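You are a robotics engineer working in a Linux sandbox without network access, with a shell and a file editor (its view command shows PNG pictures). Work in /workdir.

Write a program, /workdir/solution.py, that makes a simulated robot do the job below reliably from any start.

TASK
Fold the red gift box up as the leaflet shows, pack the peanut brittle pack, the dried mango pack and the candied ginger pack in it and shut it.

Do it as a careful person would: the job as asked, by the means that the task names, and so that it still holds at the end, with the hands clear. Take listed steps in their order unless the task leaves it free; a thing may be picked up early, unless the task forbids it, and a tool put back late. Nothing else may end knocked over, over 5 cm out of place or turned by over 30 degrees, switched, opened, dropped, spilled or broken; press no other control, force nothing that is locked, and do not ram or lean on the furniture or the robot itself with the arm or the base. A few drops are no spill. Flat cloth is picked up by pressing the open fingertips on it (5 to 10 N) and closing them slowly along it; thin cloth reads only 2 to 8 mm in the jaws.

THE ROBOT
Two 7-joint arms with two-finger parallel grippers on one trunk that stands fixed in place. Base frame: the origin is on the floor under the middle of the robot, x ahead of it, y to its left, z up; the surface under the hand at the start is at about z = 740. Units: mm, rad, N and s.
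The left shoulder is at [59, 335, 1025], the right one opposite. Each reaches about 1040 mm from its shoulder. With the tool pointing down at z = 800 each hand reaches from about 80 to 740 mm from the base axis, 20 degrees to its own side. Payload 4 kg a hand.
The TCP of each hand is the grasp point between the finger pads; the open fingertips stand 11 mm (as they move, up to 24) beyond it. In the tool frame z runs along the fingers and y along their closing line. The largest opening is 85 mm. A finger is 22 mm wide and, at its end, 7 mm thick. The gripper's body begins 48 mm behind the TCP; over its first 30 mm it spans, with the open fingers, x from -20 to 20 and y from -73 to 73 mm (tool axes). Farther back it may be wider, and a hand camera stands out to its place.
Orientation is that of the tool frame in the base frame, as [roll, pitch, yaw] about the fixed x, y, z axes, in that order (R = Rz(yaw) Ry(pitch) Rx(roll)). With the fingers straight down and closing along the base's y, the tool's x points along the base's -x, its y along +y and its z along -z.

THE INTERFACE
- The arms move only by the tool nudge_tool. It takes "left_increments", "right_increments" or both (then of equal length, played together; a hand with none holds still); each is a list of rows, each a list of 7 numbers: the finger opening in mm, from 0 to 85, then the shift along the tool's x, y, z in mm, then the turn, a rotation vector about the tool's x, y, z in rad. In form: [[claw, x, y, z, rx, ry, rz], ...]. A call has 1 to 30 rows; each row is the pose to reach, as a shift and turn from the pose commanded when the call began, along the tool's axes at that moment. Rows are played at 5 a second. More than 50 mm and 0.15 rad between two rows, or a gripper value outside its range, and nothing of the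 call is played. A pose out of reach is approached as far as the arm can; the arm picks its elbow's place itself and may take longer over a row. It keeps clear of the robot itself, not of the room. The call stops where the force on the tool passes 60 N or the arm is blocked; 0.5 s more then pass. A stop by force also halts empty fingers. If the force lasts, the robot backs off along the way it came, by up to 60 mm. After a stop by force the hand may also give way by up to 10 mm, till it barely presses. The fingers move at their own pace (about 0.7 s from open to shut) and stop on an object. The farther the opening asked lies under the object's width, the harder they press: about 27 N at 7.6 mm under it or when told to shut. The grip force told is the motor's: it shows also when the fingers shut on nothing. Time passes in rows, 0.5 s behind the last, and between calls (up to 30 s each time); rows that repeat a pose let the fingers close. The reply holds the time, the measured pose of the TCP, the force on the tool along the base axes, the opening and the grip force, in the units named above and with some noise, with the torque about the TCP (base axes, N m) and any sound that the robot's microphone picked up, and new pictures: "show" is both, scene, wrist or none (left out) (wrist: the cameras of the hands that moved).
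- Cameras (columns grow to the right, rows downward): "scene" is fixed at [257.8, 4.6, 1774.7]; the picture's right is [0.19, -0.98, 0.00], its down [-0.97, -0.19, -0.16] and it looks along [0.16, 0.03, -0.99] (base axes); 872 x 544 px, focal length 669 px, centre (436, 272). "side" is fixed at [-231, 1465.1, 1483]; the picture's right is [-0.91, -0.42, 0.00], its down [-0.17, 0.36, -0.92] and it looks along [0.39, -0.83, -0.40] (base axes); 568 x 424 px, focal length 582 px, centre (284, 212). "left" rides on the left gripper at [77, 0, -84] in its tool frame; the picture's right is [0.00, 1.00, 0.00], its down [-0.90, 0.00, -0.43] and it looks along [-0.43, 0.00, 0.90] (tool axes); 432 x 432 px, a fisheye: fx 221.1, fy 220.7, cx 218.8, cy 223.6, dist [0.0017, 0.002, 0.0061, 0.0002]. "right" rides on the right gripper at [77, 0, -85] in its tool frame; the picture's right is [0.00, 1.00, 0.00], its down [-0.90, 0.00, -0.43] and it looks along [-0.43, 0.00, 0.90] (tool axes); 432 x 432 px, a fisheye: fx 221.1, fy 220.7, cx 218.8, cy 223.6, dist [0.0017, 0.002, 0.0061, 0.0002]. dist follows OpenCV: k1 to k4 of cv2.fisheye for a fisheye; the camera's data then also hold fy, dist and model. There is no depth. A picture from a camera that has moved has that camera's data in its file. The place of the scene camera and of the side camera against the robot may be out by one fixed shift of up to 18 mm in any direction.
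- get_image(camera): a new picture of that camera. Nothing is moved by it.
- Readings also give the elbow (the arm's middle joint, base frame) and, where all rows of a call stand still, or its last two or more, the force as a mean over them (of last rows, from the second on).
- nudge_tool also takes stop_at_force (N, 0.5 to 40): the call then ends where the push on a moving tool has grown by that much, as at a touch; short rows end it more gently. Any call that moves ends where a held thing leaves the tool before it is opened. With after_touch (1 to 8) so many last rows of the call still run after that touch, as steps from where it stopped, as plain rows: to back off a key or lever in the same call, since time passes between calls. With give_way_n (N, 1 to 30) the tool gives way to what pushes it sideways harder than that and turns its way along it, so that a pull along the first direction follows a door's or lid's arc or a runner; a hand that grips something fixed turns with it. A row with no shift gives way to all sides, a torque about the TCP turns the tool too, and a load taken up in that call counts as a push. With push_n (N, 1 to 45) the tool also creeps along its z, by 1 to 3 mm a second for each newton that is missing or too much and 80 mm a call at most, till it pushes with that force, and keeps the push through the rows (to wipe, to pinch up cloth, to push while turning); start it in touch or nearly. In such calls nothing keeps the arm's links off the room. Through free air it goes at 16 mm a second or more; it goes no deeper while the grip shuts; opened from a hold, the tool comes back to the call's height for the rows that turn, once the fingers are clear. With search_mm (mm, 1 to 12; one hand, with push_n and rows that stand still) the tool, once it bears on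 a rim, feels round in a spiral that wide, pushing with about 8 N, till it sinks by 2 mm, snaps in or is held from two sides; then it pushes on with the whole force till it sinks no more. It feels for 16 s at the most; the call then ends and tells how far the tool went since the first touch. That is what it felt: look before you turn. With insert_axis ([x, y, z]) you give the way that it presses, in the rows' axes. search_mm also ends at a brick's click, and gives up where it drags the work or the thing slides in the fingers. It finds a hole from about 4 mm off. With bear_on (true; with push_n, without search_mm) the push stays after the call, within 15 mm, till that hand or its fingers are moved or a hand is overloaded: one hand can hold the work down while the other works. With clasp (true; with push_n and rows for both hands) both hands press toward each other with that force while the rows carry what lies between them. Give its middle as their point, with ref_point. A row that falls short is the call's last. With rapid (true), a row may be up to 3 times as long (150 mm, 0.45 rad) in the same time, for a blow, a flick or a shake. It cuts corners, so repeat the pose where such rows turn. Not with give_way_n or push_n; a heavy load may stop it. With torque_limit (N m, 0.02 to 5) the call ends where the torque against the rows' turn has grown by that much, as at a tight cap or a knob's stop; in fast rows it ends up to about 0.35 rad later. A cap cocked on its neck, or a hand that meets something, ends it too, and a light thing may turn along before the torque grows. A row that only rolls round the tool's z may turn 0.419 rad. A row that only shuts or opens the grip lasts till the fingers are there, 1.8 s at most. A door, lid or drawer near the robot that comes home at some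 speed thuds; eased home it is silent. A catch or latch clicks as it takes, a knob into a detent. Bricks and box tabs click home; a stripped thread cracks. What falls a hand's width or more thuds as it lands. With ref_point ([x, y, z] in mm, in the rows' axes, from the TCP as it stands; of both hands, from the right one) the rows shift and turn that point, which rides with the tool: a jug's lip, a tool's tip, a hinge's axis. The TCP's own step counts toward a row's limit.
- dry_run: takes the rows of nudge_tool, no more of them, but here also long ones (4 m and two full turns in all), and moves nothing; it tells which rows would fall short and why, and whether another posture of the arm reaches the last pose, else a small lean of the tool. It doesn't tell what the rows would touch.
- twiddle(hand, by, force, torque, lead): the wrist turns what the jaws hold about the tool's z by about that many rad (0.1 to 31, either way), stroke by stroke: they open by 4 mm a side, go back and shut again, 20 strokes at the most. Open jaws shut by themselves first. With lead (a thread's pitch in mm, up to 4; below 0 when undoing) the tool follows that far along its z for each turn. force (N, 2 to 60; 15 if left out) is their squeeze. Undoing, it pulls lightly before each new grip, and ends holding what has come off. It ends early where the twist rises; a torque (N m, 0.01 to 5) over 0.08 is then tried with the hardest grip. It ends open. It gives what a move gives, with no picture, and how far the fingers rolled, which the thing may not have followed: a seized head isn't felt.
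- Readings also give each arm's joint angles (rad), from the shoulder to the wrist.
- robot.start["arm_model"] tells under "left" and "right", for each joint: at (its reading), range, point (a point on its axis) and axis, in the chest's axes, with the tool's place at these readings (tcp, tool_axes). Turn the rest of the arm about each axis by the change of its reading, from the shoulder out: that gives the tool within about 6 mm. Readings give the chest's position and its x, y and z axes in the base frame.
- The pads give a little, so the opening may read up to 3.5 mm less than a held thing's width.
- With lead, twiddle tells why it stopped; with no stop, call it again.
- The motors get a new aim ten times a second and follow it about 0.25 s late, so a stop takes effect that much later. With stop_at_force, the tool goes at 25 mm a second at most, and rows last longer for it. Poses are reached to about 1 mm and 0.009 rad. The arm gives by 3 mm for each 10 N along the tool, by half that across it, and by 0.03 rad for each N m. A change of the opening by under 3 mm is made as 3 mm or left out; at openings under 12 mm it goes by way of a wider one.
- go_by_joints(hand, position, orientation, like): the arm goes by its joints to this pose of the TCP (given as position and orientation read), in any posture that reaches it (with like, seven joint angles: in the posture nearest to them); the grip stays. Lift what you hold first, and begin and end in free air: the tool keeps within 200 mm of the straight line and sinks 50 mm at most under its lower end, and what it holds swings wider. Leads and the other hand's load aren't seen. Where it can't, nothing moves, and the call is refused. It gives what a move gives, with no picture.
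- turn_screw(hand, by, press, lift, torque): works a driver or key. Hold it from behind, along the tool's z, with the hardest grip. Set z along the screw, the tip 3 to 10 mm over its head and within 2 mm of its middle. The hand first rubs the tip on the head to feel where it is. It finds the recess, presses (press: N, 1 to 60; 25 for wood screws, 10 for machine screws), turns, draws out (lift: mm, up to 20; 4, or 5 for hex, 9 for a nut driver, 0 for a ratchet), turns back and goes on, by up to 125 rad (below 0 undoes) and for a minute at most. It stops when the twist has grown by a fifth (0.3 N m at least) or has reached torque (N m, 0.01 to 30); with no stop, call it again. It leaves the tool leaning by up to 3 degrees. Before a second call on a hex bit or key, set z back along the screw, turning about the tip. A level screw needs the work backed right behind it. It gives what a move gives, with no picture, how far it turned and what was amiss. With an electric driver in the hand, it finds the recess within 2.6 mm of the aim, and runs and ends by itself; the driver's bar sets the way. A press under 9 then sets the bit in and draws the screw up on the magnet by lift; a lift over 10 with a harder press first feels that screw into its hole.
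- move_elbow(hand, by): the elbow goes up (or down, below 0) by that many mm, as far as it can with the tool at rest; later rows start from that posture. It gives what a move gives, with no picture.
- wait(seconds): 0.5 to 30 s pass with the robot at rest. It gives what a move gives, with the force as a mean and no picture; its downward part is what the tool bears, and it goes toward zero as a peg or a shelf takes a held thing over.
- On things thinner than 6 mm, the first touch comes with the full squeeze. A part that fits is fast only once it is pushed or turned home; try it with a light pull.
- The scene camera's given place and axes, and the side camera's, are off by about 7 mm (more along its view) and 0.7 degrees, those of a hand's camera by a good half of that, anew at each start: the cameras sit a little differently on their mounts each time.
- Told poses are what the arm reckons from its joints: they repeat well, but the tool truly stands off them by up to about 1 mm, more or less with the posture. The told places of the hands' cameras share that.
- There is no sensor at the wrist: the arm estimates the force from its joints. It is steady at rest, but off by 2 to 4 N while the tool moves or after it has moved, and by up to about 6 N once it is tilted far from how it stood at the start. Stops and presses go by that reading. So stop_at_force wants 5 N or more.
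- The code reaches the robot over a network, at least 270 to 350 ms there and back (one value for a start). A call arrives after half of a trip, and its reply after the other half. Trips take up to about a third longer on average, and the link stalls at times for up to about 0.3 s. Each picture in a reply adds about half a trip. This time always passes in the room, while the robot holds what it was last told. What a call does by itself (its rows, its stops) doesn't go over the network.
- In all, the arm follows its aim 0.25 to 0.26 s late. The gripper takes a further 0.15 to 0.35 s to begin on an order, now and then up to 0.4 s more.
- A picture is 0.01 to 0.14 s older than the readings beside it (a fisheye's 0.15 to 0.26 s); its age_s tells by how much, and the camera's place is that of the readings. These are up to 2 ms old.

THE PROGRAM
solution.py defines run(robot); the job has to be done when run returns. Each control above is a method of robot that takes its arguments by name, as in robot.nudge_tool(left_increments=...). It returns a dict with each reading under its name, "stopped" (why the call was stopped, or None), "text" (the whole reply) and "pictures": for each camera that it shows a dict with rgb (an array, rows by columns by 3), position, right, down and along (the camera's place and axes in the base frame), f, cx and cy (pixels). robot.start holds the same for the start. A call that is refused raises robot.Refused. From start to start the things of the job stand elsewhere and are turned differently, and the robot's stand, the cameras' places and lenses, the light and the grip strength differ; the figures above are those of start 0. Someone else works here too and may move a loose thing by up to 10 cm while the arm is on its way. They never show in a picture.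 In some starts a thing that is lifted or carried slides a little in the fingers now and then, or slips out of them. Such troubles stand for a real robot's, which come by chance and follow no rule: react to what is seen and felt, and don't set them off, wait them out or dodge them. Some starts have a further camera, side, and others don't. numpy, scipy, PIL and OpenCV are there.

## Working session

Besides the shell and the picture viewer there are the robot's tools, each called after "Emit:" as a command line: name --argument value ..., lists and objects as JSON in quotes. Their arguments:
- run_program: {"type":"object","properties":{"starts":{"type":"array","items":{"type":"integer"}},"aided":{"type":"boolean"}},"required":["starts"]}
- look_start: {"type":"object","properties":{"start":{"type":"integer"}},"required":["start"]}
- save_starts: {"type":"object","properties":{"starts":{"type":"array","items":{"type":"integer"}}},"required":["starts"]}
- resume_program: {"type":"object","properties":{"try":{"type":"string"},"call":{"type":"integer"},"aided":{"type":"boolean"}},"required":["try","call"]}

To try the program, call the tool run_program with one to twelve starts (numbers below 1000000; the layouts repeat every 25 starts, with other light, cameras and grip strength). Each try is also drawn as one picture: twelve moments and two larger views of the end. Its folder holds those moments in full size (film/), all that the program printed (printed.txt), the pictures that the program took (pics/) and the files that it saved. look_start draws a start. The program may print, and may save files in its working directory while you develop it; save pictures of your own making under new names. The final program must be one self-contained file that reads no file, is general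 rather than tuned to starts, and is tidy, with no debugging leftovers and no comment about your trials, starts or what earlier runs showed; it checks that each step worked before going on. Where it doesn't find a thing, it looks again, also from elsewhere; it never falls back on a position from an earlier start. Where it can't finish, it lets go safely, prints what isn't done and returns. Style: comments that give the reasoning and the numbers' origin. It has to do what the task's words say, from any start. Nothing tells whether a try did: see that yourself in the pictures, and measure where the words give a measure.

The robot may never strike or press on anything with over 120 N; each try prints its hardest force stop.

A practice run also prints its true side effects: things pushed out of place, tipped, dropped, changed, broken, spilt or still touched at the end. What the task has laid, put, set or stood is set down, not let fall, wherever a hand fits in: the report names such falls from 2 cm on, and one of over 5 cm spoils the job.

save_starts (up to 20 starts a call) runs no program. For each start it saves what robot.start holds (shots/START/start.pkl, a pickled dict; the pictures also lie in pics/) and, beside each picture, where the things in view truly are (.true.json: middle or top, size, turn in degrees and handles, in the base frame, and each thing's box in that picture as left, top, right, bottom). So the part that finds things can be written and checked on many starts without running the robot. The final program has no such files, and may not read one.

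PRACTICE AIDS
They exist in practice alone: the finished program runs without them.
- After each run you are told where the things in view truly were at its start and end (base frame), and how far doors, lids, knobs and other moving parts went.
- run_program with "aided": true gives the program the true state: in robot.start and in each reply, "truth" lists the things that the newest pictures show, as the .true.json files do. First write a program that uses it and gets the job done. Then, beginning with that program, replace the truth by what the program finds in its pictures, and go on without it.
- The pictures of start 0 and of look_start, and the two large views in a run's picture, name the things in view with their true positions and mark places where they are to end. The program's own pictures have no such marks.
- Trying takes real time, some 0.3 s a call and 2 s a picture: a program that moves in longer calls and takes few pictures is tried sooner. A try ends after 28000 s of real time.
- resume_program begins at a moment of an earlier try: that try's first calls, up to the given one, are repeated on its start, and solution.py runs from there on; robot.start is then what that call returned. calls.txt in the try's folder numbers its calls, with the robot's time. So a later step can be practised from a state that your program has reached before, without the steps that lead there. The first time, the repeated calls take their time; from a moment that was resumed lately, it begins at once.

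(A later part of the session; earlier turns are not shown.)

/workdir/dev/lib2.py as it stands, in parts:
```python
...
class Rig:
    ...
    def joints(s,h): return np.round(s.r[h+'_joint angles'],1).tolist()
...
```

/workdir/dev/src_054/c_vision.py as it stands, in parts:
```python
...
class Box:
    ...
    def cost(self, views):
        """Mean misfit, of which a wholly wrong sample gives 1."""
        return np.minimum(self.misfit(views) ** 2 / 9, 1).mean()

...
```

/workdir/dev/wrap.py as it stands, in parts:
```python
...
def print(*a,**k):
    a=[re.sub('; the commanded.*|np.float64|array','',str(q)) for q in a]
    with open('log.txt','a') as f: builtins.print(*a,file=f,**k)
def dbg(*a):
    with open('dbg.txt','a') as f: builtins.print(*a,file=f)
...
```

```bash
cd /workdir; for d in runs/054_*; do echo "# $d"; awk '/^placed/{p=1}p' $d/log.txt | grep -v -E "tucked|lowered|entered|r50|bw 48|lid 66" | cut -c1-150; done
```

```text
# runs/054_start102
placed [-55.3   7.9  51.2]
 c271 t544 cost0.01 mv4 e-0.6,0.4,0.3 fl=28/24
  TEXT c273 raise_elbow right hand out of reach, approached as far as the arm can: row 1
  . pinched c286 e [1.3 0.6 0.1] tilt 0 ('F', [-1, -5, 4], [-1, -1, 2]) fl=60
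  . r19 c294 e [ 1.1  0.3 -0.1] tilt 0 ('F', [-1, -1, 8], [1, -3, 6]) ('F', [0, 2, -2], [0, 2, 0]) fl=54 L=9
  . lifted c300 e [ 1.3  0.8 -0.6] tilt 0 ('F', [0, -1, -5], [0, 0, 0]) fl=-4 bw=83 Nbe=89 Fbe=89
 c307 t596 cost0.01 mv2 e0.3,-0.0,0.1 bw=21/23
 c330 t641 cost0.01 mv3 e-0.2,0.1 Fwg=95/93
 c351 t684 cost0.01 mv5 e-0.4,-0.3,0.4 Nwg=96/93
  TEXT c353 raise_elbow right hand out of reach, approached as far as the arm can: row 1
  . pinched c366 e [-0.5 -0.  -0.2] tilt 0 ('F', [0, -4, 2], [0, -1, 1]) fl=60 bw=-0 L=0 Nbe=83 Fbe=84 Fwg=93 Nwg=93
  . r19 c374 e [-0.6  0.  -0.2] tilt 0 ('F', [0, -2, 9], [1, -3, 6]) ('F', [1, 3, -2], [0, 2, 0]) fl=56 L=2
  . lifted c380 e [-0.6 -0.3  0.1] tilt 1 ('F', [-1, -1, -6], [0, 0, 0]) fl=-4 bw=84 Fbe=89 Nbe=89
 c387 t737 cost0.01 mv1 e0.1,0.0 bw=20/23
  . pinched c394 e [0.1 2.6 0.2] tilt 0 ('F', [-1, 0, 0], [0, 0, 0]) fl=58 L=-0 bw=22 Nbe=83 Fbe=84
  . refolded c397 e [ 1.2 -2.3 -0.1] tilt 0 ('F', [-2, 0, 3], [1, 0, 0]) fl=130 bw=14
 c404 t767 cost0.01 mv3 e0.6,0.3 bw=14/18 fl=75/74
  . bw 76 c414 e [ 0.2 -0.2 -0.1] tilt 0 ('F', [0, 2, 1], [-1, 1, 0]) ('F', [1, -2, -2], [1, 0, 0]) L=7 bw=82
  . home c429 e [ 0.3 -1.   0.1] tilt 0 ('F', [0, 3, 2], [-1, 0, 0]) ('F', [-1, -3, 21], [1, 0, 8]) L=93 fl=87
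 c435 t819 cost0.03 mv3 e-2.3,-0.5,-0.2 bw=88/87 L=84/93 fl=88/86 Nbe=88/89
 c438 t824 cost0.01 mv3 e0.2,-0.6,-0.0 L=90 Fbe=88/89
DONE
end c438 t824 elbow (548.9, 'press') end 788.0
# runs/054_start104
placed [-54.2   7.9  50.3]
 c305 t609 cost0.01 mv3 e-0.3,0.7,0.5 fl=26/22
  TEXT c307 raise_elbow right hand out of reach, approached as far as the arm can: row 1
  . pinched c320 e [0.9 0.9 0. ] tilt 0 ('F', [-2, -3, 8], [0, -1, 4]) fl=59
  . r19 c328 e [ 0.5 -0.9  0. ] tilt 0 ('F', [0, -1, 6], [1, -3, 6]) ('F', [-1, 1, -2], [-1, 0, -1]) fl=55 L=9
  . lifted c334 e [ 0.6 -1.5 -0.2] tilt 0 ('F', [0, -1, 2], [0, -1, 1]) fl=-5 wt=89 bw=80 Fbe=89 Nbe=89
 c341 t662 cost0.01 mv2 e0.9,0.9 bw=21/22
 c364 t710 cost0.01 mv4 e0.6,0.5,0.3 Fwg=95
 c386 t754 cost0.01 mv4 e-0.0,0.6,0.6 Nwg=94/92
  TEXT c388 raise_elbow right hand out of reach, approached as far as the arm can: row 1
  . pinched c401 e [-0.3  0.6 -0. ] tilt 0 ('F', [-3, -1, 8], [-1, -2, 3]) fl=59 bw=-0 L=0 Fbe=83 Nbe=83 Fwg=93 Nwg=92
  . r19 c409 e [-0.3 -0.2  0.2] tilt 0 ('F', [0, -1, 7], [1, -3, 7]) ('F', [0, 2, 0], [-1, 1, -1]) fl=57
  . lifted c415 e [-0.3 -0.7  0. ] tilt 0 ('F', [-1, -2, 4], [-1, -1, 0]) fl=-5 bw=81 Fbe=89 Nbe=89
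 c422 t808 cost0.01 mv1 e0.5,0.6 bw=20/23
  . pinched c429 e [0.4 1.9 0.1] tilt 0 ('F', [-1, -1, 2], [0, -1, 0]) fl=58 bw=21 Nbe=83 Fbe=83
  . refolded c432 e [ 0.3 -3.6  0. ] tilt 0 ('F', [0, 0, 1], [0, -1, -1]) fl=131 bw=13
 c438 t838 cost0.01 mv2 e0.5,0.9 bw=13/17 fl=78/77
  . bw 76 c448 e [ 0.  -0.5 -0.4] tilt 0 ('F', [0, 2, -1], [0, 0, 1]) ('F', [0, -1, 0], [-1, -2, -1]) L=8 bw=81
  . home c463 e [ 0.7 -0.6 -0.1] tilt 0 ('F', [1, 0, -1], [0, 0, 0]) ('F', [-3, -3, 21], [-1, -2, 8]) L=93 fl=87
 c469 t890 cost0.03 mv3 e-0.7,-0.2,0.3 bw=86/87 L=84/93 fl=89/87 Nbe=88/89
 c472 t895 cost0.01 mv3 e0.4,0.2,0.5 L=90 Fbe=88/89
DONE
end c472 t895 elbow (536.9, 'lift_off') end 740.0
# runs/054_start105
placed [-56.4   8.4  51.3]
 c306 t599 cost0.01 mv3 e0.9,0.8,0.2 fl=26/23
  TEXT c308 raise_elbow left hand out of reach, approached as far as the arm can: row 1
  . pinched c321 e [ 2.   1.8 -0.2] tilt 0 ('F', [0, -4, 5], [0, 0, 3]) fl=59
  . r19 c329 e [ 1.6  0.2 -0.5] tilt 0 ('F', [0, -3, 15], [1, -1, 6]) ('F', [-1, 2, -2], [-2, 1, 0]) fl=54 L=9
  . lifted c335 e [ 1.6 -0.2 -0.2] tilt 0 ('F', [2, -2, -1], [1, -1, 1]) fl=-4 bw=82 Nbe=89 Fbe=89
 c342 t652 cost0.00 mv2 e0.7,-0.1,0.1 bw=20/22
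 c364 t696 cost0.01 mv2 e1.1,0.1,-0.2 Fwg=93
 c386 t740 cost0.00 mv3 e0.8,0.1,0.2 Nwg=97/93
  TEXT c388 raise_elbow left hand out of reach, approached as far as the arm can: row 1
  . pinched c401 e [ 1.4  0.9 -0.7] tilt 0 ('F', [-1, -3, 5], [0, -1, 2]) fl=59 bw=-0 L=0 Nbe=83 Fbe=83 Nwg=93 Fwg=89
  . r19 c409 e [ 0.5  0.2 -1. ] tilt 0 ('F', [1, -6, 14], [1, -2, 6]) ('F', [0, 4, -1], [-2, 1, 0]) fl=56 bw=18
  . lifted c415 e [-0.3  0.9 -0.6] tilt 0 ('F', [4, -3, -3], [1, -2, 0]) fl=-3 bw=83 Nbe=89 Fbe=89
 c422 t795 cost0.00 mv3 e0.3,0.2 bw=22/23
  . pinched c429 e [-0.4 -0.4 -0.1] tilt 0 ('F', [-1, 1, 0], [0, 0, 0]) fl=51 bw=24 Fbe=83 Nbe=83
  . refolded c432 e [ 1.9 -0.3 -0.6] tilt 0 ('F', [0, -1, 3], [1, 0, 1]) fl=129 bw=14
 c438 t824 cost0.00 mv3 e0.7,-0.0 bw=17/18 fl=73/75
  . bw 76 c448 e [1.  0.1 0.1] tilt 0 ('F', [0, -2, 1], [0, 1, 0]) ('F', [0, -1, -1], [0, -1, 1]) L=7 bw=82
  . home c463 e [ 1.3 -0.6 -0.4] tilt 0 ('F', [-1, 0, 1], [-1, 0, 0]) ('F', [-1, -1, 6], [0, 0, 7]) L=92 fl=88 Ns=90
 c469 t876 cost0.01 mv3 e-1.0,-0.0,-0.2 bw=87/87 L=89/92 fl=89/87 Fbe=88 Nbe=88/89
 c472 t881 cost0.01 mv3 e1.1,0.4,-0.1 
DONE
end c472 t881 elbow (631.9, 'raise_front_wall') end 791.0
# runs/054_start113
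placed [-54.7   7.8  50.2]
 c273 t531 cost0.02 mv4 e-1.0,0.5,0.2 fl=26/24
  TEXT c275 raise_elbow right hand out of reach, approached as far as the arm can: row 1
  . pinched c289 e [ 0.6  1.  -0.1] tilt 0 ('F', [-2, -2, 6], [0, -2, 2]) fl=60
  . r19 c297 e [ 0.   0.1 -0. ] tilt 0 ('F', [0, 0, 12], [3, -2, 6]) ('F', [-3, 4, -3], [0, 1, 0]) fl=54 L=9
  . lifted c303 e [0.1 0.1 0. ] tilt 0 ('F', [0, 0, 0], [0, 0, 0]) fl=-5 bw=82 Nbe=89 Fbe=89
 c310 t586 cost0.01 mv1 e-0.8,0.5 bw=21/23
 c332 t630 cost0.01 mv1 e-0.8,-0.1,0.2 Fwg=96
 c354 t676 cost0.01 mv3 e-1.3,0.2,0.2 Nwg=96/93
  TEXT c356 raise_elbow right hand out of reach, approached as far as the arm can: row 1
  . pinched c370 e [ 0.   0.6 -0.6] tilt 0 ('F', [-2, -2, 4], [1, -2, 2]) fl=60 bw=-0 L=0 Fbe=84 Nbe=83 Fwg=93 Nwg=93
  . r19 c378 e [-0.5  1.2 -0.5] tilt 0 ('F', [-1, -1, 10], [2, -3, 7]) ('F', [-1, 7, -1], [0, 2, 0]) fl=55 bw=18
  . lifted c384 e [-1.2  1.3 -0.7] tilt 0 ('F', [1, 0, -4], [1, 0, 0]) fl=-4 bw=83 Fbe=89 Nbe=89
 c391 t728 cost0.01 mv4 e-1.3,0.0 bw=20/23
  . pinched c398 e [-0.4  2.6  0.1] tilt 0 ('F', [0, 3, 2], [0, 0, 0]) fl=58 bw=22 Nbe=83 Fbe=84
  . refolded c401 e [ 0.8 -1.3 -0.1] tilt 0 ('F', [-1, 2, 0], [1, 0, 0]) fl=130 bw=14
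 c407 t754 cost0.01 mv2 e-1.2,0.3 bw=15/18 fl=77/76
  . bw 76 c417 e [-0.7 -1.1  0.3] tilt 0 ('F', [0, 3, -1], [1, 0, -1]) ('F', [-1, 1, 0], [0, 0, 0]) L=7 bw=82
  . home c432 e [-0.3 -0.5 -0.1] tilt 0 ('F', [0, 4, 0], [0, 0, 0]) ('F', [-6, 0, 17], [0, 1, 8]) L=92 fl=88
 c438 t805 cost0.02 mv1 e-0.1,-0.3,-0.1 bw=87/87 L=95/93 fl=96/87 Nbe=88/89
 c441 t810 cost0.01 mv1 e-0.0,-0.2,0.1 L=88 Fbe=88/89
DONE
end c441 t810 elbow (475.9, 'pinch_flap') end 590.0
# runs/054_start116
placed [-54.4   9.9  52.4]
 c310 t609 cost0.01 mv4 e-0.2,0.9,0.0 fl=25/23
  TEXT c312 raise_elbow right hand out of reach, approached as far as the arm can: row 1
  . pinched c325 e [ 1.7  1.4 -0.3] tilt 0 ('F', [-1, -3, 9], [0, -1, 4]) fl=59
  . r19 c333 e [0.3 1.4 0.1] tilt 0 ('F', [2, -2, 10], [2, -3, 7]) ('F', [0, 4, -2], [0, 3, 0]) fl=54 L=9
  . lifted c339 e [ 0.6  1.6 -0. ] tilt 0 ('F', [1, -1, -4], [-1, 1, 1]) fl=-6 bw=79 Nbe=89 Fbe=89
 c346 t661 cost0.01 mv1 e0.3,0.7,-0.0 bw=17/19 L=6/4
 c367 t704 cost0.01 mv3 e0.3,0.7,-0.2 Fwg=97
 c389 t749 cost0.01 mv4 e0.1,0.6,0.2 Nwg=96/93
  TEXT c391 raise_elbow right hand out of reach, approached as far as the arm can: row 1
  . pinched c404 e [ 0.7  0.7 -0.1] tilt 0 ('F', [-2, -1, 4], [0, -1, 3]) fl=59 bw=-0 L=0 Nbe=82 Fbe=82 Nwg=93 Fwg=94
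  . r19 c412 e [-0.5  0.4 -0.2] tilt 0 ('F', [2, -2, 8], [1, -3, 7]) ('F', [0, 5, -1], [-1, 1, 1]) fl=55 L=5
  . lifted c418 e [-0.4  0.3 -0.1] tilt 0 ('F', [-2, -2, 0], [0, -1, 0]) fl=-6 bw=79 Nbe=89 Fbe=89
 c425 t804 cost0.01 mv1 e-0.4,0.7 bw=19/19
  . pinched c432 e [ 0.4  1.8 -0.1] tilt 0 ('F', [0, 2, 0], [0, 1, 0]) fl=55 bw=19 Fbe=81 Nbe=82
  . refolded c435 e [ 0.7 -1.2 -0.1] tilt 0 ('F', [1, 3, 2], [0, 0, 0]) fl=129 bw=11
 c441 t831 cost0.01 mv2 e0.3,0.7 bw=14/15 fl=75/74
  . bw 76 c451 e [ 1.1 -0.2  0.4] tilt 0 ('F', [2, 2, 1], [0, 0, 0]) ('F', [0, 0, 1], [0, 0, 0]) L=13 bw=78
  . home c466 e [ 1.5 -0.8  0.3] tilt 0 ('F', [0, 2, 1], [0, 0, 0]) ('F', [-3, 0, 13], [0, 1, 8]) L=92 fl=88
 c472 t883 cost0.02 mv3 e-0.1,0.6,0.0 bw=90/89 L=96/93 fl=96/87 Nbe=88/90
 c475 t887 cost0.01 mv2 e1.1,0.2,0.1 L=87
DONE
end c475 t887 elbow (494.9, 'survey') end 740.0
# runs/054_start118
placed [-55.9   9.9  52.1]
 c296 t608 cost0.02 mv1 e-1.8,0.3,0.5 fl=28/25
  TEXT c298 raise_elbow left hand out of reach, approached as far as the arm can: row 1
  . pinched c311 e [-1.6  0.5  0.3] tilt 0 ('F', [0, -4, 7], [1, -1, 2]) fl=59
  . r19 c319 e [-1.7 -0.6  0.2] tilt 0 ('F', [-1, -3, 20], [0, -1, 7]) ('F', [-1, 4, -1], [0, 1, 0]) fl=54 wt=93 L=9
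  . lifted c325 e [-1.1 -1.6  0.2] tilt 0 ('F', [-1, -3, 0], [0, 0, 0]) fl=-5 bw=82 Nbe=89 Fbe=89
 c332 t664 cost0.01 mv1 e-1.5,0.5 bw=22/23
 c354 t710 cost0.01 mv4 e-0.8,0.1,0.4 Fwg=98
 c376 t756 cost0.01 mv1 e-1.0,0.3,0.4 Nwg=98/96
  TEXT c378 raise_elbow left hand out of reach, approached as far as the arm can: row 1
  . pinched c391 e [-1.3  1.1 -0.2] tilt 0 ('F', [-1, -2, 8], [1, -1, 2]) fl=59 bw=-0 L=0 Fbe=83 Nbe=83 Fwg=95 Nwg=96
  . r19 c399 e [-1.3 -0.6 -0. ] tilt 0 ('F', [-2, -3, 18], [-1, -1, 7]) ('F', [-2, 3, -1], [0, 0, 0]) fl=56
  . lifted c405 e [-1.2 -1.3 -0.4] tilt 0 ('F', [1, -3, 4], [1, 0, 0]) fl=-5 bw=82 Nbe=89 Fbe=89
 c412 t814 cost0.02 mv3 e-1.6,0.0 bw=20/23
 c415 t819 cost0.01 mv2 e-2.7,1.7,0.5 
  . pinched c419 e [-1.7  4.3  0.2] tilt 0 ('F', [1, -1, 2], [0, 0, 1]) fl=56 bw=22 Nbe=82 Fbe=83
  . refolded c422 e [ 0.5 -3.7 -0.6] tilt 0 ('F', [-1, -3, 2], [0, 1, 2]) fl=130 bw=14
 c428 t848 cost0.01 mv5 e-0.2,0.4 bw=14/17 fl=76/76
  . bw 76 c438 e [-1.2 -1.   0.3] tilt 0 ('F', [-1, -3, 1], [-1, 0, -1]) ('F', [0, -3, 1], [0, 0, 0]) L=7 bw=82
  . home c453 e [-1.2 -0.7  0.2] tilt 0 ('F', [0, -3, 2], [0, 0, 0]) ('F', [-2, -2, 17], [0, 2, 7]) L=92 fl=88
 c459 t901 cost0.02 mv3 e-3.1,-0.3,0.4 bw=87/87 L=84/94 fl=91/86 Fbe=88 Nbe=88/89
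 c462 t906 cost0.01 mv5 e-0.4,-1.1,0.8 
DONE
end c462 t906 elbow (630.0, 'roll_inner_wall') end 641.0
# runs/054_start121
placed [-56.6   6.9  49.4]
 c289 t552 cost0.01 mv2 e1.4,1.5,-0.0 fl=29/23
  TEXT c291 raise_elbow left hand out of reach, approached as far as the arm can: row 1
 c301 t566 cost0.05 mv3 e2.3,2.7,-0.4 
  . pinched c305 e [ 2.3  2.7 -0.4] tilt 0 ('F', [0, -4, 6], [1, 0, 4]) fl=59
  . r19 c313 e [ 2.   1.2 -0.7] tilt 0 ('F', [-1, -2, 12], [1, -3, 7]) ('F', [0, 3, -4], [-1, 1, -1]) fl=54 bw=12 L=8
  . lifted c319 e [ 2.   0.9 -0.7] tilt 0 ('F', [5, -3, 2], [1, -1, 1]) fl=-4 bw=81 Nbe=89 Fbe=89
 c326 t606 cost0.01 mv3 e1.4,1.3,0.0 bw=19/22 fl=19/26
  TEXT c327 hold right hand out of reach, (row 13: joint 4 at its end ; short by 4.0 mm and 0.035 rad)
 c337 t621 cost0.15 mv1 e0.0,1.7,0.1 bw=0/-0
 c349 t653 cost0.01 mv1 e1.0,0.7,-0.2 Fwg=95
 c372 t698 cost0.01 mv3 e1.6,0.8,0.0 Nwg=96/92
  TEXT c374 raise_elbow left hand out of reach, approached as far as the arm can: row 1
 c383 t712 cost0.13 mv1 e0.6,0.0,-0.2 
  . pinched c387 e [ 0.6  0.  -0.2] tilt 0 ('F', [-2, -6, 4], [2, -2, 3]) fl=60 bw=-0 L=0 Nbe=82 Fbe=81 Nwg=92 Fwg=91
  . r19 c395 e [-1.   0.6 -0.5] tilt 0 ('F', [-1, -3, 11], [1, -1, 7]) ('F', [0, 1, -1], [0, 1, 1]) fl=56 bw=17 L=2
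  . lifted c401 e [-0.9 -0.4 -0.5] tilt 0 ('F', [2, -1, -1], [1, -1, 1]) fl=-4 bw=83 Nbe=89 Fbe=89
 c408 t752 cost0.01 mv3 e0.9,0.3 bw=21/23
  . pinched c415 e [ 0.7  2.8 -0.4] tilt 0 ('F', [0, -3, 1], [0, 1, 0]) fl=48 L=-0 bw=23 Fbe=81 Nbe=82
  . refolded c418 e [ 1.1 -3.9 -0.9] tilt 0 ('F', [0, -1, 0], [0, 0, 0]) fl=131 bw=13
 c424 t782 cost0.01 mv5 e1.2,1.0 bw=15/18 fl=73/76
 c427 t788 cost0.10 mv4 e0.5,4.2,-0.0 
  . bw 76 c434 e [-0.  -2.3  0.6] tilt 0 ('F', [-1, 0, -1], [-1, 0, -1]) ('F', [0, -3, 1], [0, -1, 1]) L=7 bw=82
  . home c449 e [ 0.5 -1.9  0.1] tilt 0 ('F', [0, 2, -1], [-1, 0, 0]) ('F', [-4, -3, 11], [0, 1, 7]) L=92 fl=88
 c455 t832 cost0.01 mv4 e-0.4,1.0,-0.1 bw=87/87 L=90/93 fl=90/87 Nbe=88/89
 c458 t836 cost0.00 mv4 e1.6,0.3,0.2 Fbe=88/89
DONE
end c458 t836 elbow (603.9, 'raise_front_wall') end 737.0
# runs/054_start123
placed [-53.2   7.3  49.9]
 c323 t627 cost0.02 mv3 e3.0,1.5,-0.6 
 c333 t643 cost0.01 mv6 e0.6,0.3,-0.3 fl=26/20
  TEXT c335 raise_elbow left hand out of reach, approached as far as the arm can: row 1
 c345 t658 cost0.08 mv6 e3.1,2.3,-1.1 
  . pinched c349 e [ 3.1  2.7 -0.8] tilt 0 ('F', [1, -4, 10], [1, 0, 3]) fl=59
  . r19 c357 e [ 3.5  0.8 -1. ] tilt 0 ('F', [-1, -2, 15], [1, -1, 6]) ('F', [1, 4, -2], [1, 1, 0]) fl=55 L=8
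  . lifted c363 e [ 3.2  0.1 -1.2] tilt 0 ('F', [4, -1, 1], [3, -1, 2]) fl=-4 bw=81 Nbe=89 Fbe=89
 c370 t696 cost0.01 mv6 e0.9,-0.2,-0.2 bw=20/22 fl=24/26
 c392 t741 cost0.01 mv3 e-0.1,0.1,-0.1 Fwg=98
 c402 t753 cost0.08 mv5 e4.0,-0.3,-1.1 
 c415 t785 cost0.01 mv7 e0.4,0.1,0.0 Nwg=97/95
  TEXT c417 raise_elbow left hand out of reach, approached as far as the arm can: row 1
  . pinched c431 e [ 0.5  0.3 -0.2] tilt 0 ('F', [0, -2, 4], [0, -1, 1]) fl=59 bw=-0 L=0 Fbe=83 Nbe=82 Fwg=94 Nwg=95
  . r19 c439 e [-0.5 -1.2 -0.4] tilt 0 ('F', [1, -3, 14], [1, -2, 6]) ('F', [0, 2, -1], [0, 0, 0]) fl=56
  . lifted c445 e [-0.6 -1.6 -0.2] tilt 0 ('F', [1, -2, -1], [1, -1, 0]) fl=-4 bw=83 Fbe=89 Nbe=89
 c452 t841 cost0.01 mv1 e0.2,-0.5 bw=20/23
  . pinched c459 e [ 1.1  0.1 -0.1] tilt 0 ('F', [0, 1, 2], [1, 1, 0]) fl=53 bw=24 Nbe=82 Fbe=83
  . refolded c462 e [ 1.1  1.5 -0.4] tilt 0 ('F', [0, 0, -1], [0, 1, 1]) fl=129 bw=15
 c468 t870 cost0.01 mv3 e-0.6,0.0 bw=15/19 fl=74/74
  . bw 76 c478 e [ 0.8  0.3 -0.5] tilt 0 ('F', [0, 2, -2], [0, 1, 0]) ('F', [0, -1, 0], [0, 0, -1]) L=7 bw=82
  . home c493 e [ 0.9 -0.3 -0.4] tilt 0 ('F', [1, 2, -2], [0, 0, 1]) ('F', [-1, -4, 14], [-1, 1, 8]) L=92 fl=88 Ns=90
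 c499 t922 cost0.02 mv2 e-1.0,-1.2,-0.3 bw=87/87 L=92/92 fl=91/88 Nbe=88/89
 c502 t927 cost0.01 mv2 e0.9,-0.7,-0.4 Fbe=88/89
DONE
end c502 t927 elbow (635.1, 'raise_front_wall') end 641.0
```

```bash
cd /workdir; ls scratch/*.png | head -30
```

```text
scratch/a.png
scratch/m.png
scratch/t48.png
```

```bash
cd /workdir
cat > scratch/lookstat.py <<'E'
import glob,re,sys,numpy as np,collections
S=collections.defaultdict(list)
for pat in sys.argv[1:]:
  for d in sorted(glob.glob('runs/'+pat)):
    who={int(l.split()[0]):l.split()[1] for l in open(d+'/joints.txt')}
    cks=[(int(l.split()[1]),l.split()[0]) for l in open(d+'/cks.txt')]
    prev=None
    for l in open(d+'/dbg.txt'):
        m=re.match(r' c(\d+) t\d+ cost([\d.]+) mv(\d+) e([-\d.,]+)',l)
        if not m: continue
        n=int(m[1]); e=[float(v) for v in m[4].split(',')]; e=(e+[np.nan])[:3]
        w=who[max(k for k in who if k<n)]; st=[s for k,s in cks if k<n][-1]
        S[st,w].append((*e,float(m[2]),*(prev or [np.nan]*3),float(m[3]))); prev=e
for k,v in S.items():
    v=np.array(v); a=np.abs(v)
    print('%-16s %-12s n%3d'%(*k,len(v)),'rms',np.sqrt(np.nanmean(v[:,:3]**2,0)).round(1),'max',np.nanmax(a[:,:3],0).round(1),'cost max %.2f'%v[:,3].max(),'| prev rms',np.sqrt(np.nanmean(v[:,4:7]**2,0)).round(1),'max',np.nanmax(a[:,4:7],0).round(1),'mvmax',v[:,7].max())
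E
python3 -W ignore scratch/lookstat.py '053_*' '054_*'
```

```text
fold_sides       slide        n 21 rms [1.1 0.9 0.3] max [2.1 2.1 0.6] cost max 0.03 | prev rms [0.7 0.3 0.3] max [1.3 0.4 0.4] mvmax 2.0
fold_sides       stand_back   n 50 rms [0.8 0.8 0.2] max [1.8 2.1 0.5] cost max 0.02 | prev rms [1.  1.4 0.3] max [2.2 4.5 0.6] mvmax 104.0
fold_sides       hold         n 29 rms [0.7 0.8 0.3] max [1.8 1.6 0.8] cost max 0.11 | prev rms [0.7 0.8 0.2] max [1.8 1.4 0.4] mvmax 3.0
fold_sides       press        n 29 rms [0.8 1.6 0.3] max [2.2 4.5 0.6] cost max 0.12 | prev rms [0.7 0.8 0.3] max [1.8 1.6 0.8] mvmax 5.0
fold_ears        hold         n 28 rms [0.8 0.8 0.4] max [1.7 2.2 0.8] cost max 0.09 | prev rms [0.9 0.9 0.3] max [2.  2.3 0.5] mvmax 4.0
fold_ears        press        n 28 rms [0.8 0.8 0.4] max [1.5 2.  1.1] cost max 0.10 | prev rms [0.8 0.8 0.4] max [1.7 2.2 0.8] mvmax 4.0
fold_ears        stand_back   n 28 rms [0.9 0.9 0.2] max [2.  2.3 0.5] cost max 0.02 | prev rms [0.8 0.8 0.4] max [1.5 2.  1.1] mvmax 5.0
fold_front_wall  hold         n 28 rms [0.8 0.8 0.4] max [1.7 2.2 0.8] cost max 0.10 | prev rms [0.8 1.  0.2] max [1.7 2.8 0.4] mvmax 3.0
fold_front_wall  press        n 28 rms [1.2 1.  0.6] max [2.8 3.7 2.2] cost max 0.12 | prev rms [0.8 0.8 0.4] max [1.7 2.2 0.8] mvmax 11.0
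fold_front_wall  stand_back   n 28 rms [0.8 1.  0.2] max [1.5 2.8 0.4] cost max 0.02 | prev rms [1.2 1.  0.6] max [2.8 3.7 2.2] mvmax 9.0
pack             hover        n 62 rms [1.5 0.6 0.2] max [2.6 1.2 0.5] cost max 0.03 | prev rms [0.9 1.  0.2] max [2.5 2.5 0.7] mvmax 5.0
pack             carry        n 42 rms [0.7 1.1 0.3] max [1.7 2.5 0.7] cost max 0.06 | prev rms [1.5 0.6 0.2] max [2.6 1.2 0.5] mvmax 5.0
fold_back_wall   hold         n 28 rms [1.3 1.2 0.2] max [2.8 2.3 0.6] cost max 0.05 | prev rms [1.2 0.7 0.2] max [2.6 1.5 0.5] mvmax 3.0
fold_back_wall   press        n 28 rms [1.8 1.4 0.4] max [4.2 2.7 1.1] cost max 0.08 | prev rms [1.3 1.2 0.2] max [2.8 2.3 0.6] mvmax 6.0
fold_back_wall   stand_back   n 28 rms [0.8 0.7 0.2] max [1.8 1.5 0.5] cost max 0.04 | prev rms [1.8 1.4 0.4] max [4.2 2.7 1.1] mvmax 7.0
fold_wings       hold         n 28 rms [1.2 1.3 0.3] max [2.9 3.4 0.7] cost max 0.26 | prev rms [0.7 0.6 0.3] max [1.5 1.3 0.6] mvmax 4.0
fold_wings       press        n 28 rms [1.5 1.2 0.4] max [4.4 3.2 1.1] cost max 0.20 | prev rms [1.2 1.3 0.3] max [2.9 3.4 0.7] mvmax 6.0
fold_wings       stand_back   n 29 rms [0.8 0.4 0.3] max [1.6 1.  0.6] cost max 0.11 | prev rms [1.5 1.2 0.4] max [4.4 3.2 1.1] mvmax 7.0
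fold_flap        hold         n 15 rms [1.  0.7 0.2] max [2.5 1.9 0.4] cost max 0.07 | prev rms [0.8 0.4 0.3] max [1.6 0.8 0.6] mvmax 4.0
fold_flap        press        n 15 rms [0.9 0.6 0.3] max [1.4 1.2 0.7] cost max 0.13 | prev rms [1.  0.7 0.2] max [2.5 1.9 0.4] mvmax 4.0
fold_flap        stand_back   n 29 rms [0.8 0.5 0.1] max [1.6 1.  0.1] cost max 0.03 | prev rms [1.2 1.  0.3] max [3.3 2.7 0.7] mvmax 5.0
fold_flap        tip_flap     n 14 rms [1.4 1.4 0.2] max [3.3 2.7 0.5] cost max 0.04 | prev rms [0.8 0.4 0.1] max [1.6 1.  0.1] mvmax 4.0
close_box        shut_lid     n 22 rms [0.8 1.3 0.3] max [1.4 4.2 0.6] cost max 0.11 | prev rms [0.9 0.6 0.4] max [1.6 1.7 0.6] mvmax 4.0
close_box        stand_back   n 34 rms [1.3 0.8 0.3] max [3.1 2.7 0.8] cost max 0.04 | prev rms [1.2 1.2 0.2] max [3.1 4.2 0.6] mvmax 76.0
fold_wings       slide        n  1 rms [0.7 0.3 nan] max [0.7 0.3 nan] cost max 0.06 | prev rms [0.4 0.3 0.2] max [0.4 0.3 0.2] mvmax 1.0
close_box        wait         n  1 rms [0.9 0.4 nan] max [0.9 0.4 nan] cost max 0.02 | prev rms [1.2 1.2 0.5] max [1.2 1.2 0.5] mvmax 38.0
```

```bash
cd /workdir; grep -E "cost0\.(1[0-9]|2|3)" runs/05[34]_*/dbg.txt | cut -c1-120; cat scratch/relook.py
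```

```text
runs/053_start68/dbg.txt: c311 t595 cost0.10 mv2 e-1.8,1.9,0.1 
runs/053_start71/dbg.txt: c324 t608 cost0.16 mv2 e-0.6,2.3,-0.0 
runs/053_start71/dbg.txt: c331 t615 cost0.20 mv1 e0.1,1.4,-0.1 bw=0/-0 L=0/0
runs/053_start71/dbg.txt: c353 t659 cost0.11 mv6 e3.6,3.2,-0.8 bw=0/-0 L=0/0
runs/053_start79/dbg.txt: c102 t205 cost0.10 mv4 e-1.0,-0.1,-0.4 
runs/053_start88/dbg.txt: c145 t292 cost0.10 mv2 e0.0,1.3,0.8 
runs/053_start98/dbg.txt: c172 t325 cost0.10 mv5 e-2.2,-0.3,0.8 
runs/053_start98/dbg.txt: c339 t642 cost0.11 mv6 e0.3,0.1,-0.3 bw=0/4 L=0/8
runs/053_start98/dbg.txt: c342 t647 cost0.26 mv2 e1.0,2.0,-0.4 
runs/053_start98/dbg.txt: c348 t654 cost0.20 mv2 e0.8,0.8,-0.6 L=0/0
runs/053_start98/dbg.txt: c370 t698 cost0.10 mv3 e4.4,2.4,-1.0 bw=0/-0 L=0/0
runs/053_start98/dbg.txt: c433 t812 cost0.11 mv2 e1.2,1.2,-0.5 
runs/054_start102/dbg.txt: c35 t71 cost0.12 mv5 e-0.4,4.5,0.1 
runs/054_start102/dbg.txt: c151 t292 cost0.10 mv2 e-1.4,-1.6,0.3 
runs/054_start105/dbg.txt: c351 t663 cost0.10 mv2 e0.0,1.9,0.1 bw=0/-0
runs/054_start105/dbg.txt: c397 t755 cost0.10 mv4 e1.4,0.9,-0.7 
runs/054_start113/dbg.txt: c152 t291 cost0.12 mv11 e-2.8,-3.7,2.2 
runs/054_start116/dbg.txt: c120 t235 cost0.10 mv3 e-0.6,1.2,-0.2 
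runs/054_start118/dbg.txt: c40 t79 cost0.11 mv3 e-1.8,-1.6,0.8 
runs/054_start121/dbg.txt: c337 t621 cost0.15 mv1 e0.0,1.7,0.1 bw=0/-0
runs/054_start121/dbg.txt: c383 t712 cost0.13 mv1 e0.6,0.0,-0.2 
runs/054_start121/dbg.txt: c427 t788 cost0.10 mv4 e0.5,4.2,-0.0 
runs/054_start123/dbg.txt: c183 t334 cost0.12 mv6 e-2.2,-1.2,1.1 
"""relook.py run call : redo a look offline and draw it"""
import sys; sys.path.insert(0,'/workdir/scratch')
from ov import *
exec(''.join(open(f).read() for f in sorted(glob.glob('/workdir/src/[ef]*.py'))))
np.set_printoptions(precision=1,suppress=True)
def relook(run,n,D=None,outcomes=None):
    D=D or load(run); L=[l for l in D['looks'] if l['n']<=n][-1]
    P=[p for p in D['pics'] if p['n']<=n][-2:]; V=[View(p['pic'],D['mounts'][p['cam']]) for p in P]
    w=Workplace.__new__(Workplace); w.box=Box(*L['pose'],L['mirror'],L['angles']); before=w.box.copy()
    w.look(*(L['outcomes'] if outcomes is None else outcomes),views=V)
    return before,w.box,V,P
if __name__=='__main__':
    ims=[]
    for a in sys.argv[1:]:
        if '_' in a: run=a; D=load(a); continue
        b0,b,V,P=relook(run,int(a),D)
        print(a,b0.pose,b.pose,'cost %.3f'%b.cost(V),{k:round(v) for k,v in b.angles.items() if abs(v-b0.angles[k])>0.3})
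        ims+=[draw(v,b) for v in V]
    k=2 if len(ims)<6 else 3
    cv2.imwrite('/workdir/scratch/m.png',np.vstack([np.hstack(ims[i:i+k]) for i in range(0,len(ims),k)]))
```

```bash
cd /workdir; python3 scratch/relook.py 054_start121 427 054_start113 152 054_start123 402; cat scratch/ov.py
```

```text
427 [543.8 211.1  -4.3] [544.3 207.9  -4.4] cost 0.103 {}
152 [470.3  75.6  -9.1] [472.3  71.   -7.2] cost 0.124 {}
402 [426.4 166.3 -12.8] [424.7 167.3 -12.2] cost 0.076 {}
"""overlay: ov.py run_dir call [call...] ; draws masks edges for pictures with those call numbers"""
import sys,pickle,glob
exec(''.join(open(f).read() for f in sorted(glob.glob('/workdir/src/[a-d]*.py'))))
def load(run):
    D=pickle.load(open(f'/workdir/runs/{run}/data.pkl','rb'))
    for p in D['pics']: p['pic']['rgb']=cv2.imdecode(p['pic']['rgb'],1)
    return D
def draw(v,box=None):
    im=v.picture['rgb'][:,:,::-1].copy()
    if box is not None:
        for f in v.pixels(box.to_room(folded(box.angles)))[::2]: cv2.polylines(im,[f.round().astype(np.int32)],True,(255,255,0),1)
    for u,w in v.edge_pixels(v.rgb[...,0]-v.rgb[...,1]): im[int(round(w)),int(round(u))]=(0,255,255)
    for u,w in v.samples(v.green): im[int(w),int(u)]=(255,0,0)
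    return im
if __name__=='__main__':
    ims=[]
    for a in sys.argv[1:]:
        if '_' in a: D=load(a); continue
        p=[p for p in D['pics'] if p['n']==int(a)][0]; im=draw(View(p['pic'],D['mounts'][p['cam']])); cv2.putText(im,a+p['cam'][0],(5,20),0,0.6,(0,255,255),2); ims.append(im)
    k=3 if len(ims)>4 or len(ims)==3 else 2
    while len(ims)%k: ims.append(ims[0]*0)
    cv2.imwrite('/workdir/scratch/m.png',np.vstack([np.hstack(ims[i:i+k]) for i in range(0,len(ims),k)]))
```

View /workdir/scratch/m.png

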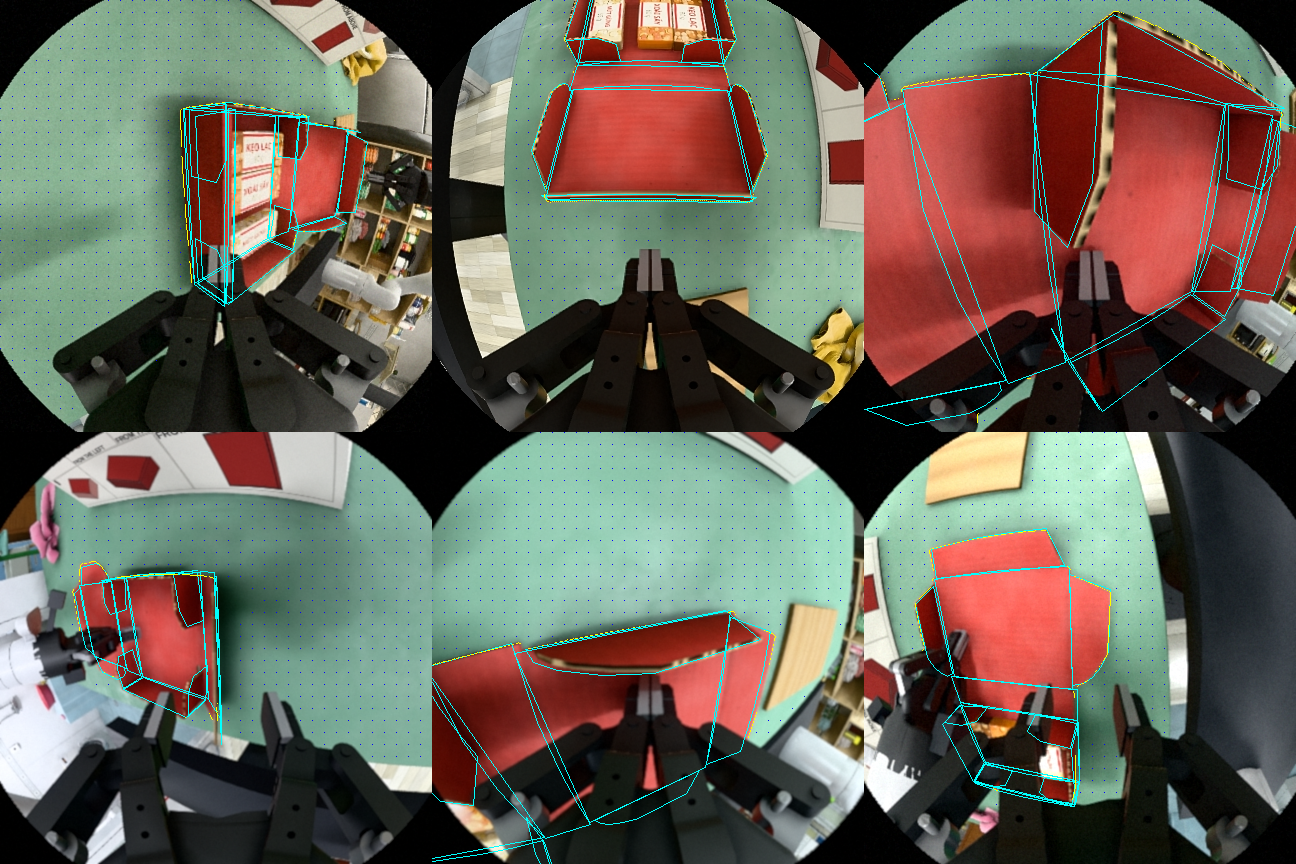

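```bash
cd /workdir; cat scratch/sub.py; cat dev/exp2.py; cat runs/054_start105/cks.txt; grep -l -E "slipped|held thing" runs/0[45]*/log.txt | head -20; ls runs/054_start105
```

```text
def sub(f,a,b):
    f='/workdir/'+f; s=open(f).read(); assert s.count(a)==1,(f,a[:70],s.count(a)); open(f,'w').write(s.replace(a,b))
def between(f,a,b,new):
    f='/workdir/'+f; s=open(f).read(); i=s.index(a); j=s.index(b,i) if b else len(s); open(f,'w').write(s[:i]+new+s[j:])

def experiment(job):
    return 'pack'
survey 0 t0
fold_sides 15 t35
fold_ears 70 t153
fold_front_wall 112 t239
pack 191 t369
fold_back_wall 287 t569
fold_wings 342 t652
fold_flap 386 t740
close_box 438 t824
runs/040_start13/log.txt
runs/040_start6/log.txt
runs/040_start7/log.txt
runs/042_start5/log.txt
runs/043_start12/log.txt
runs/043_start15/log.txt
runs/043_start30/log.txt
runs/043_start8/log.txt
runs/044_start17/log.txt
runs/044_start24/log.txt
runs/044_start25/log.txt
runs/044_start47/log.txt
runs/046_start18/log.txt
runs/047_start43/log.txt
runs/047_start48/log.txt
runs/050_start59/log.txt
runs/050_start61/log.txt
runs/053_start71/log.txt
runs/053_start79/log.txt
runs/053_start88/log.txt
calls.txt
ck_close_box.pkl
ck_fold_back_wall.pkl
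ck_fold_ears.pkl
ck_fold_flap.pkl
ck_fold_front_wall.pkl
ck_fold_sides.pkl
ck_fold_wings.pkl
ck_pack.pkl
ck_survey.pkl
cks.txt
data.pkl
dbg.txt
film
film.png
joints.txt
log.txt
pics
printed.txt
solution.py
```

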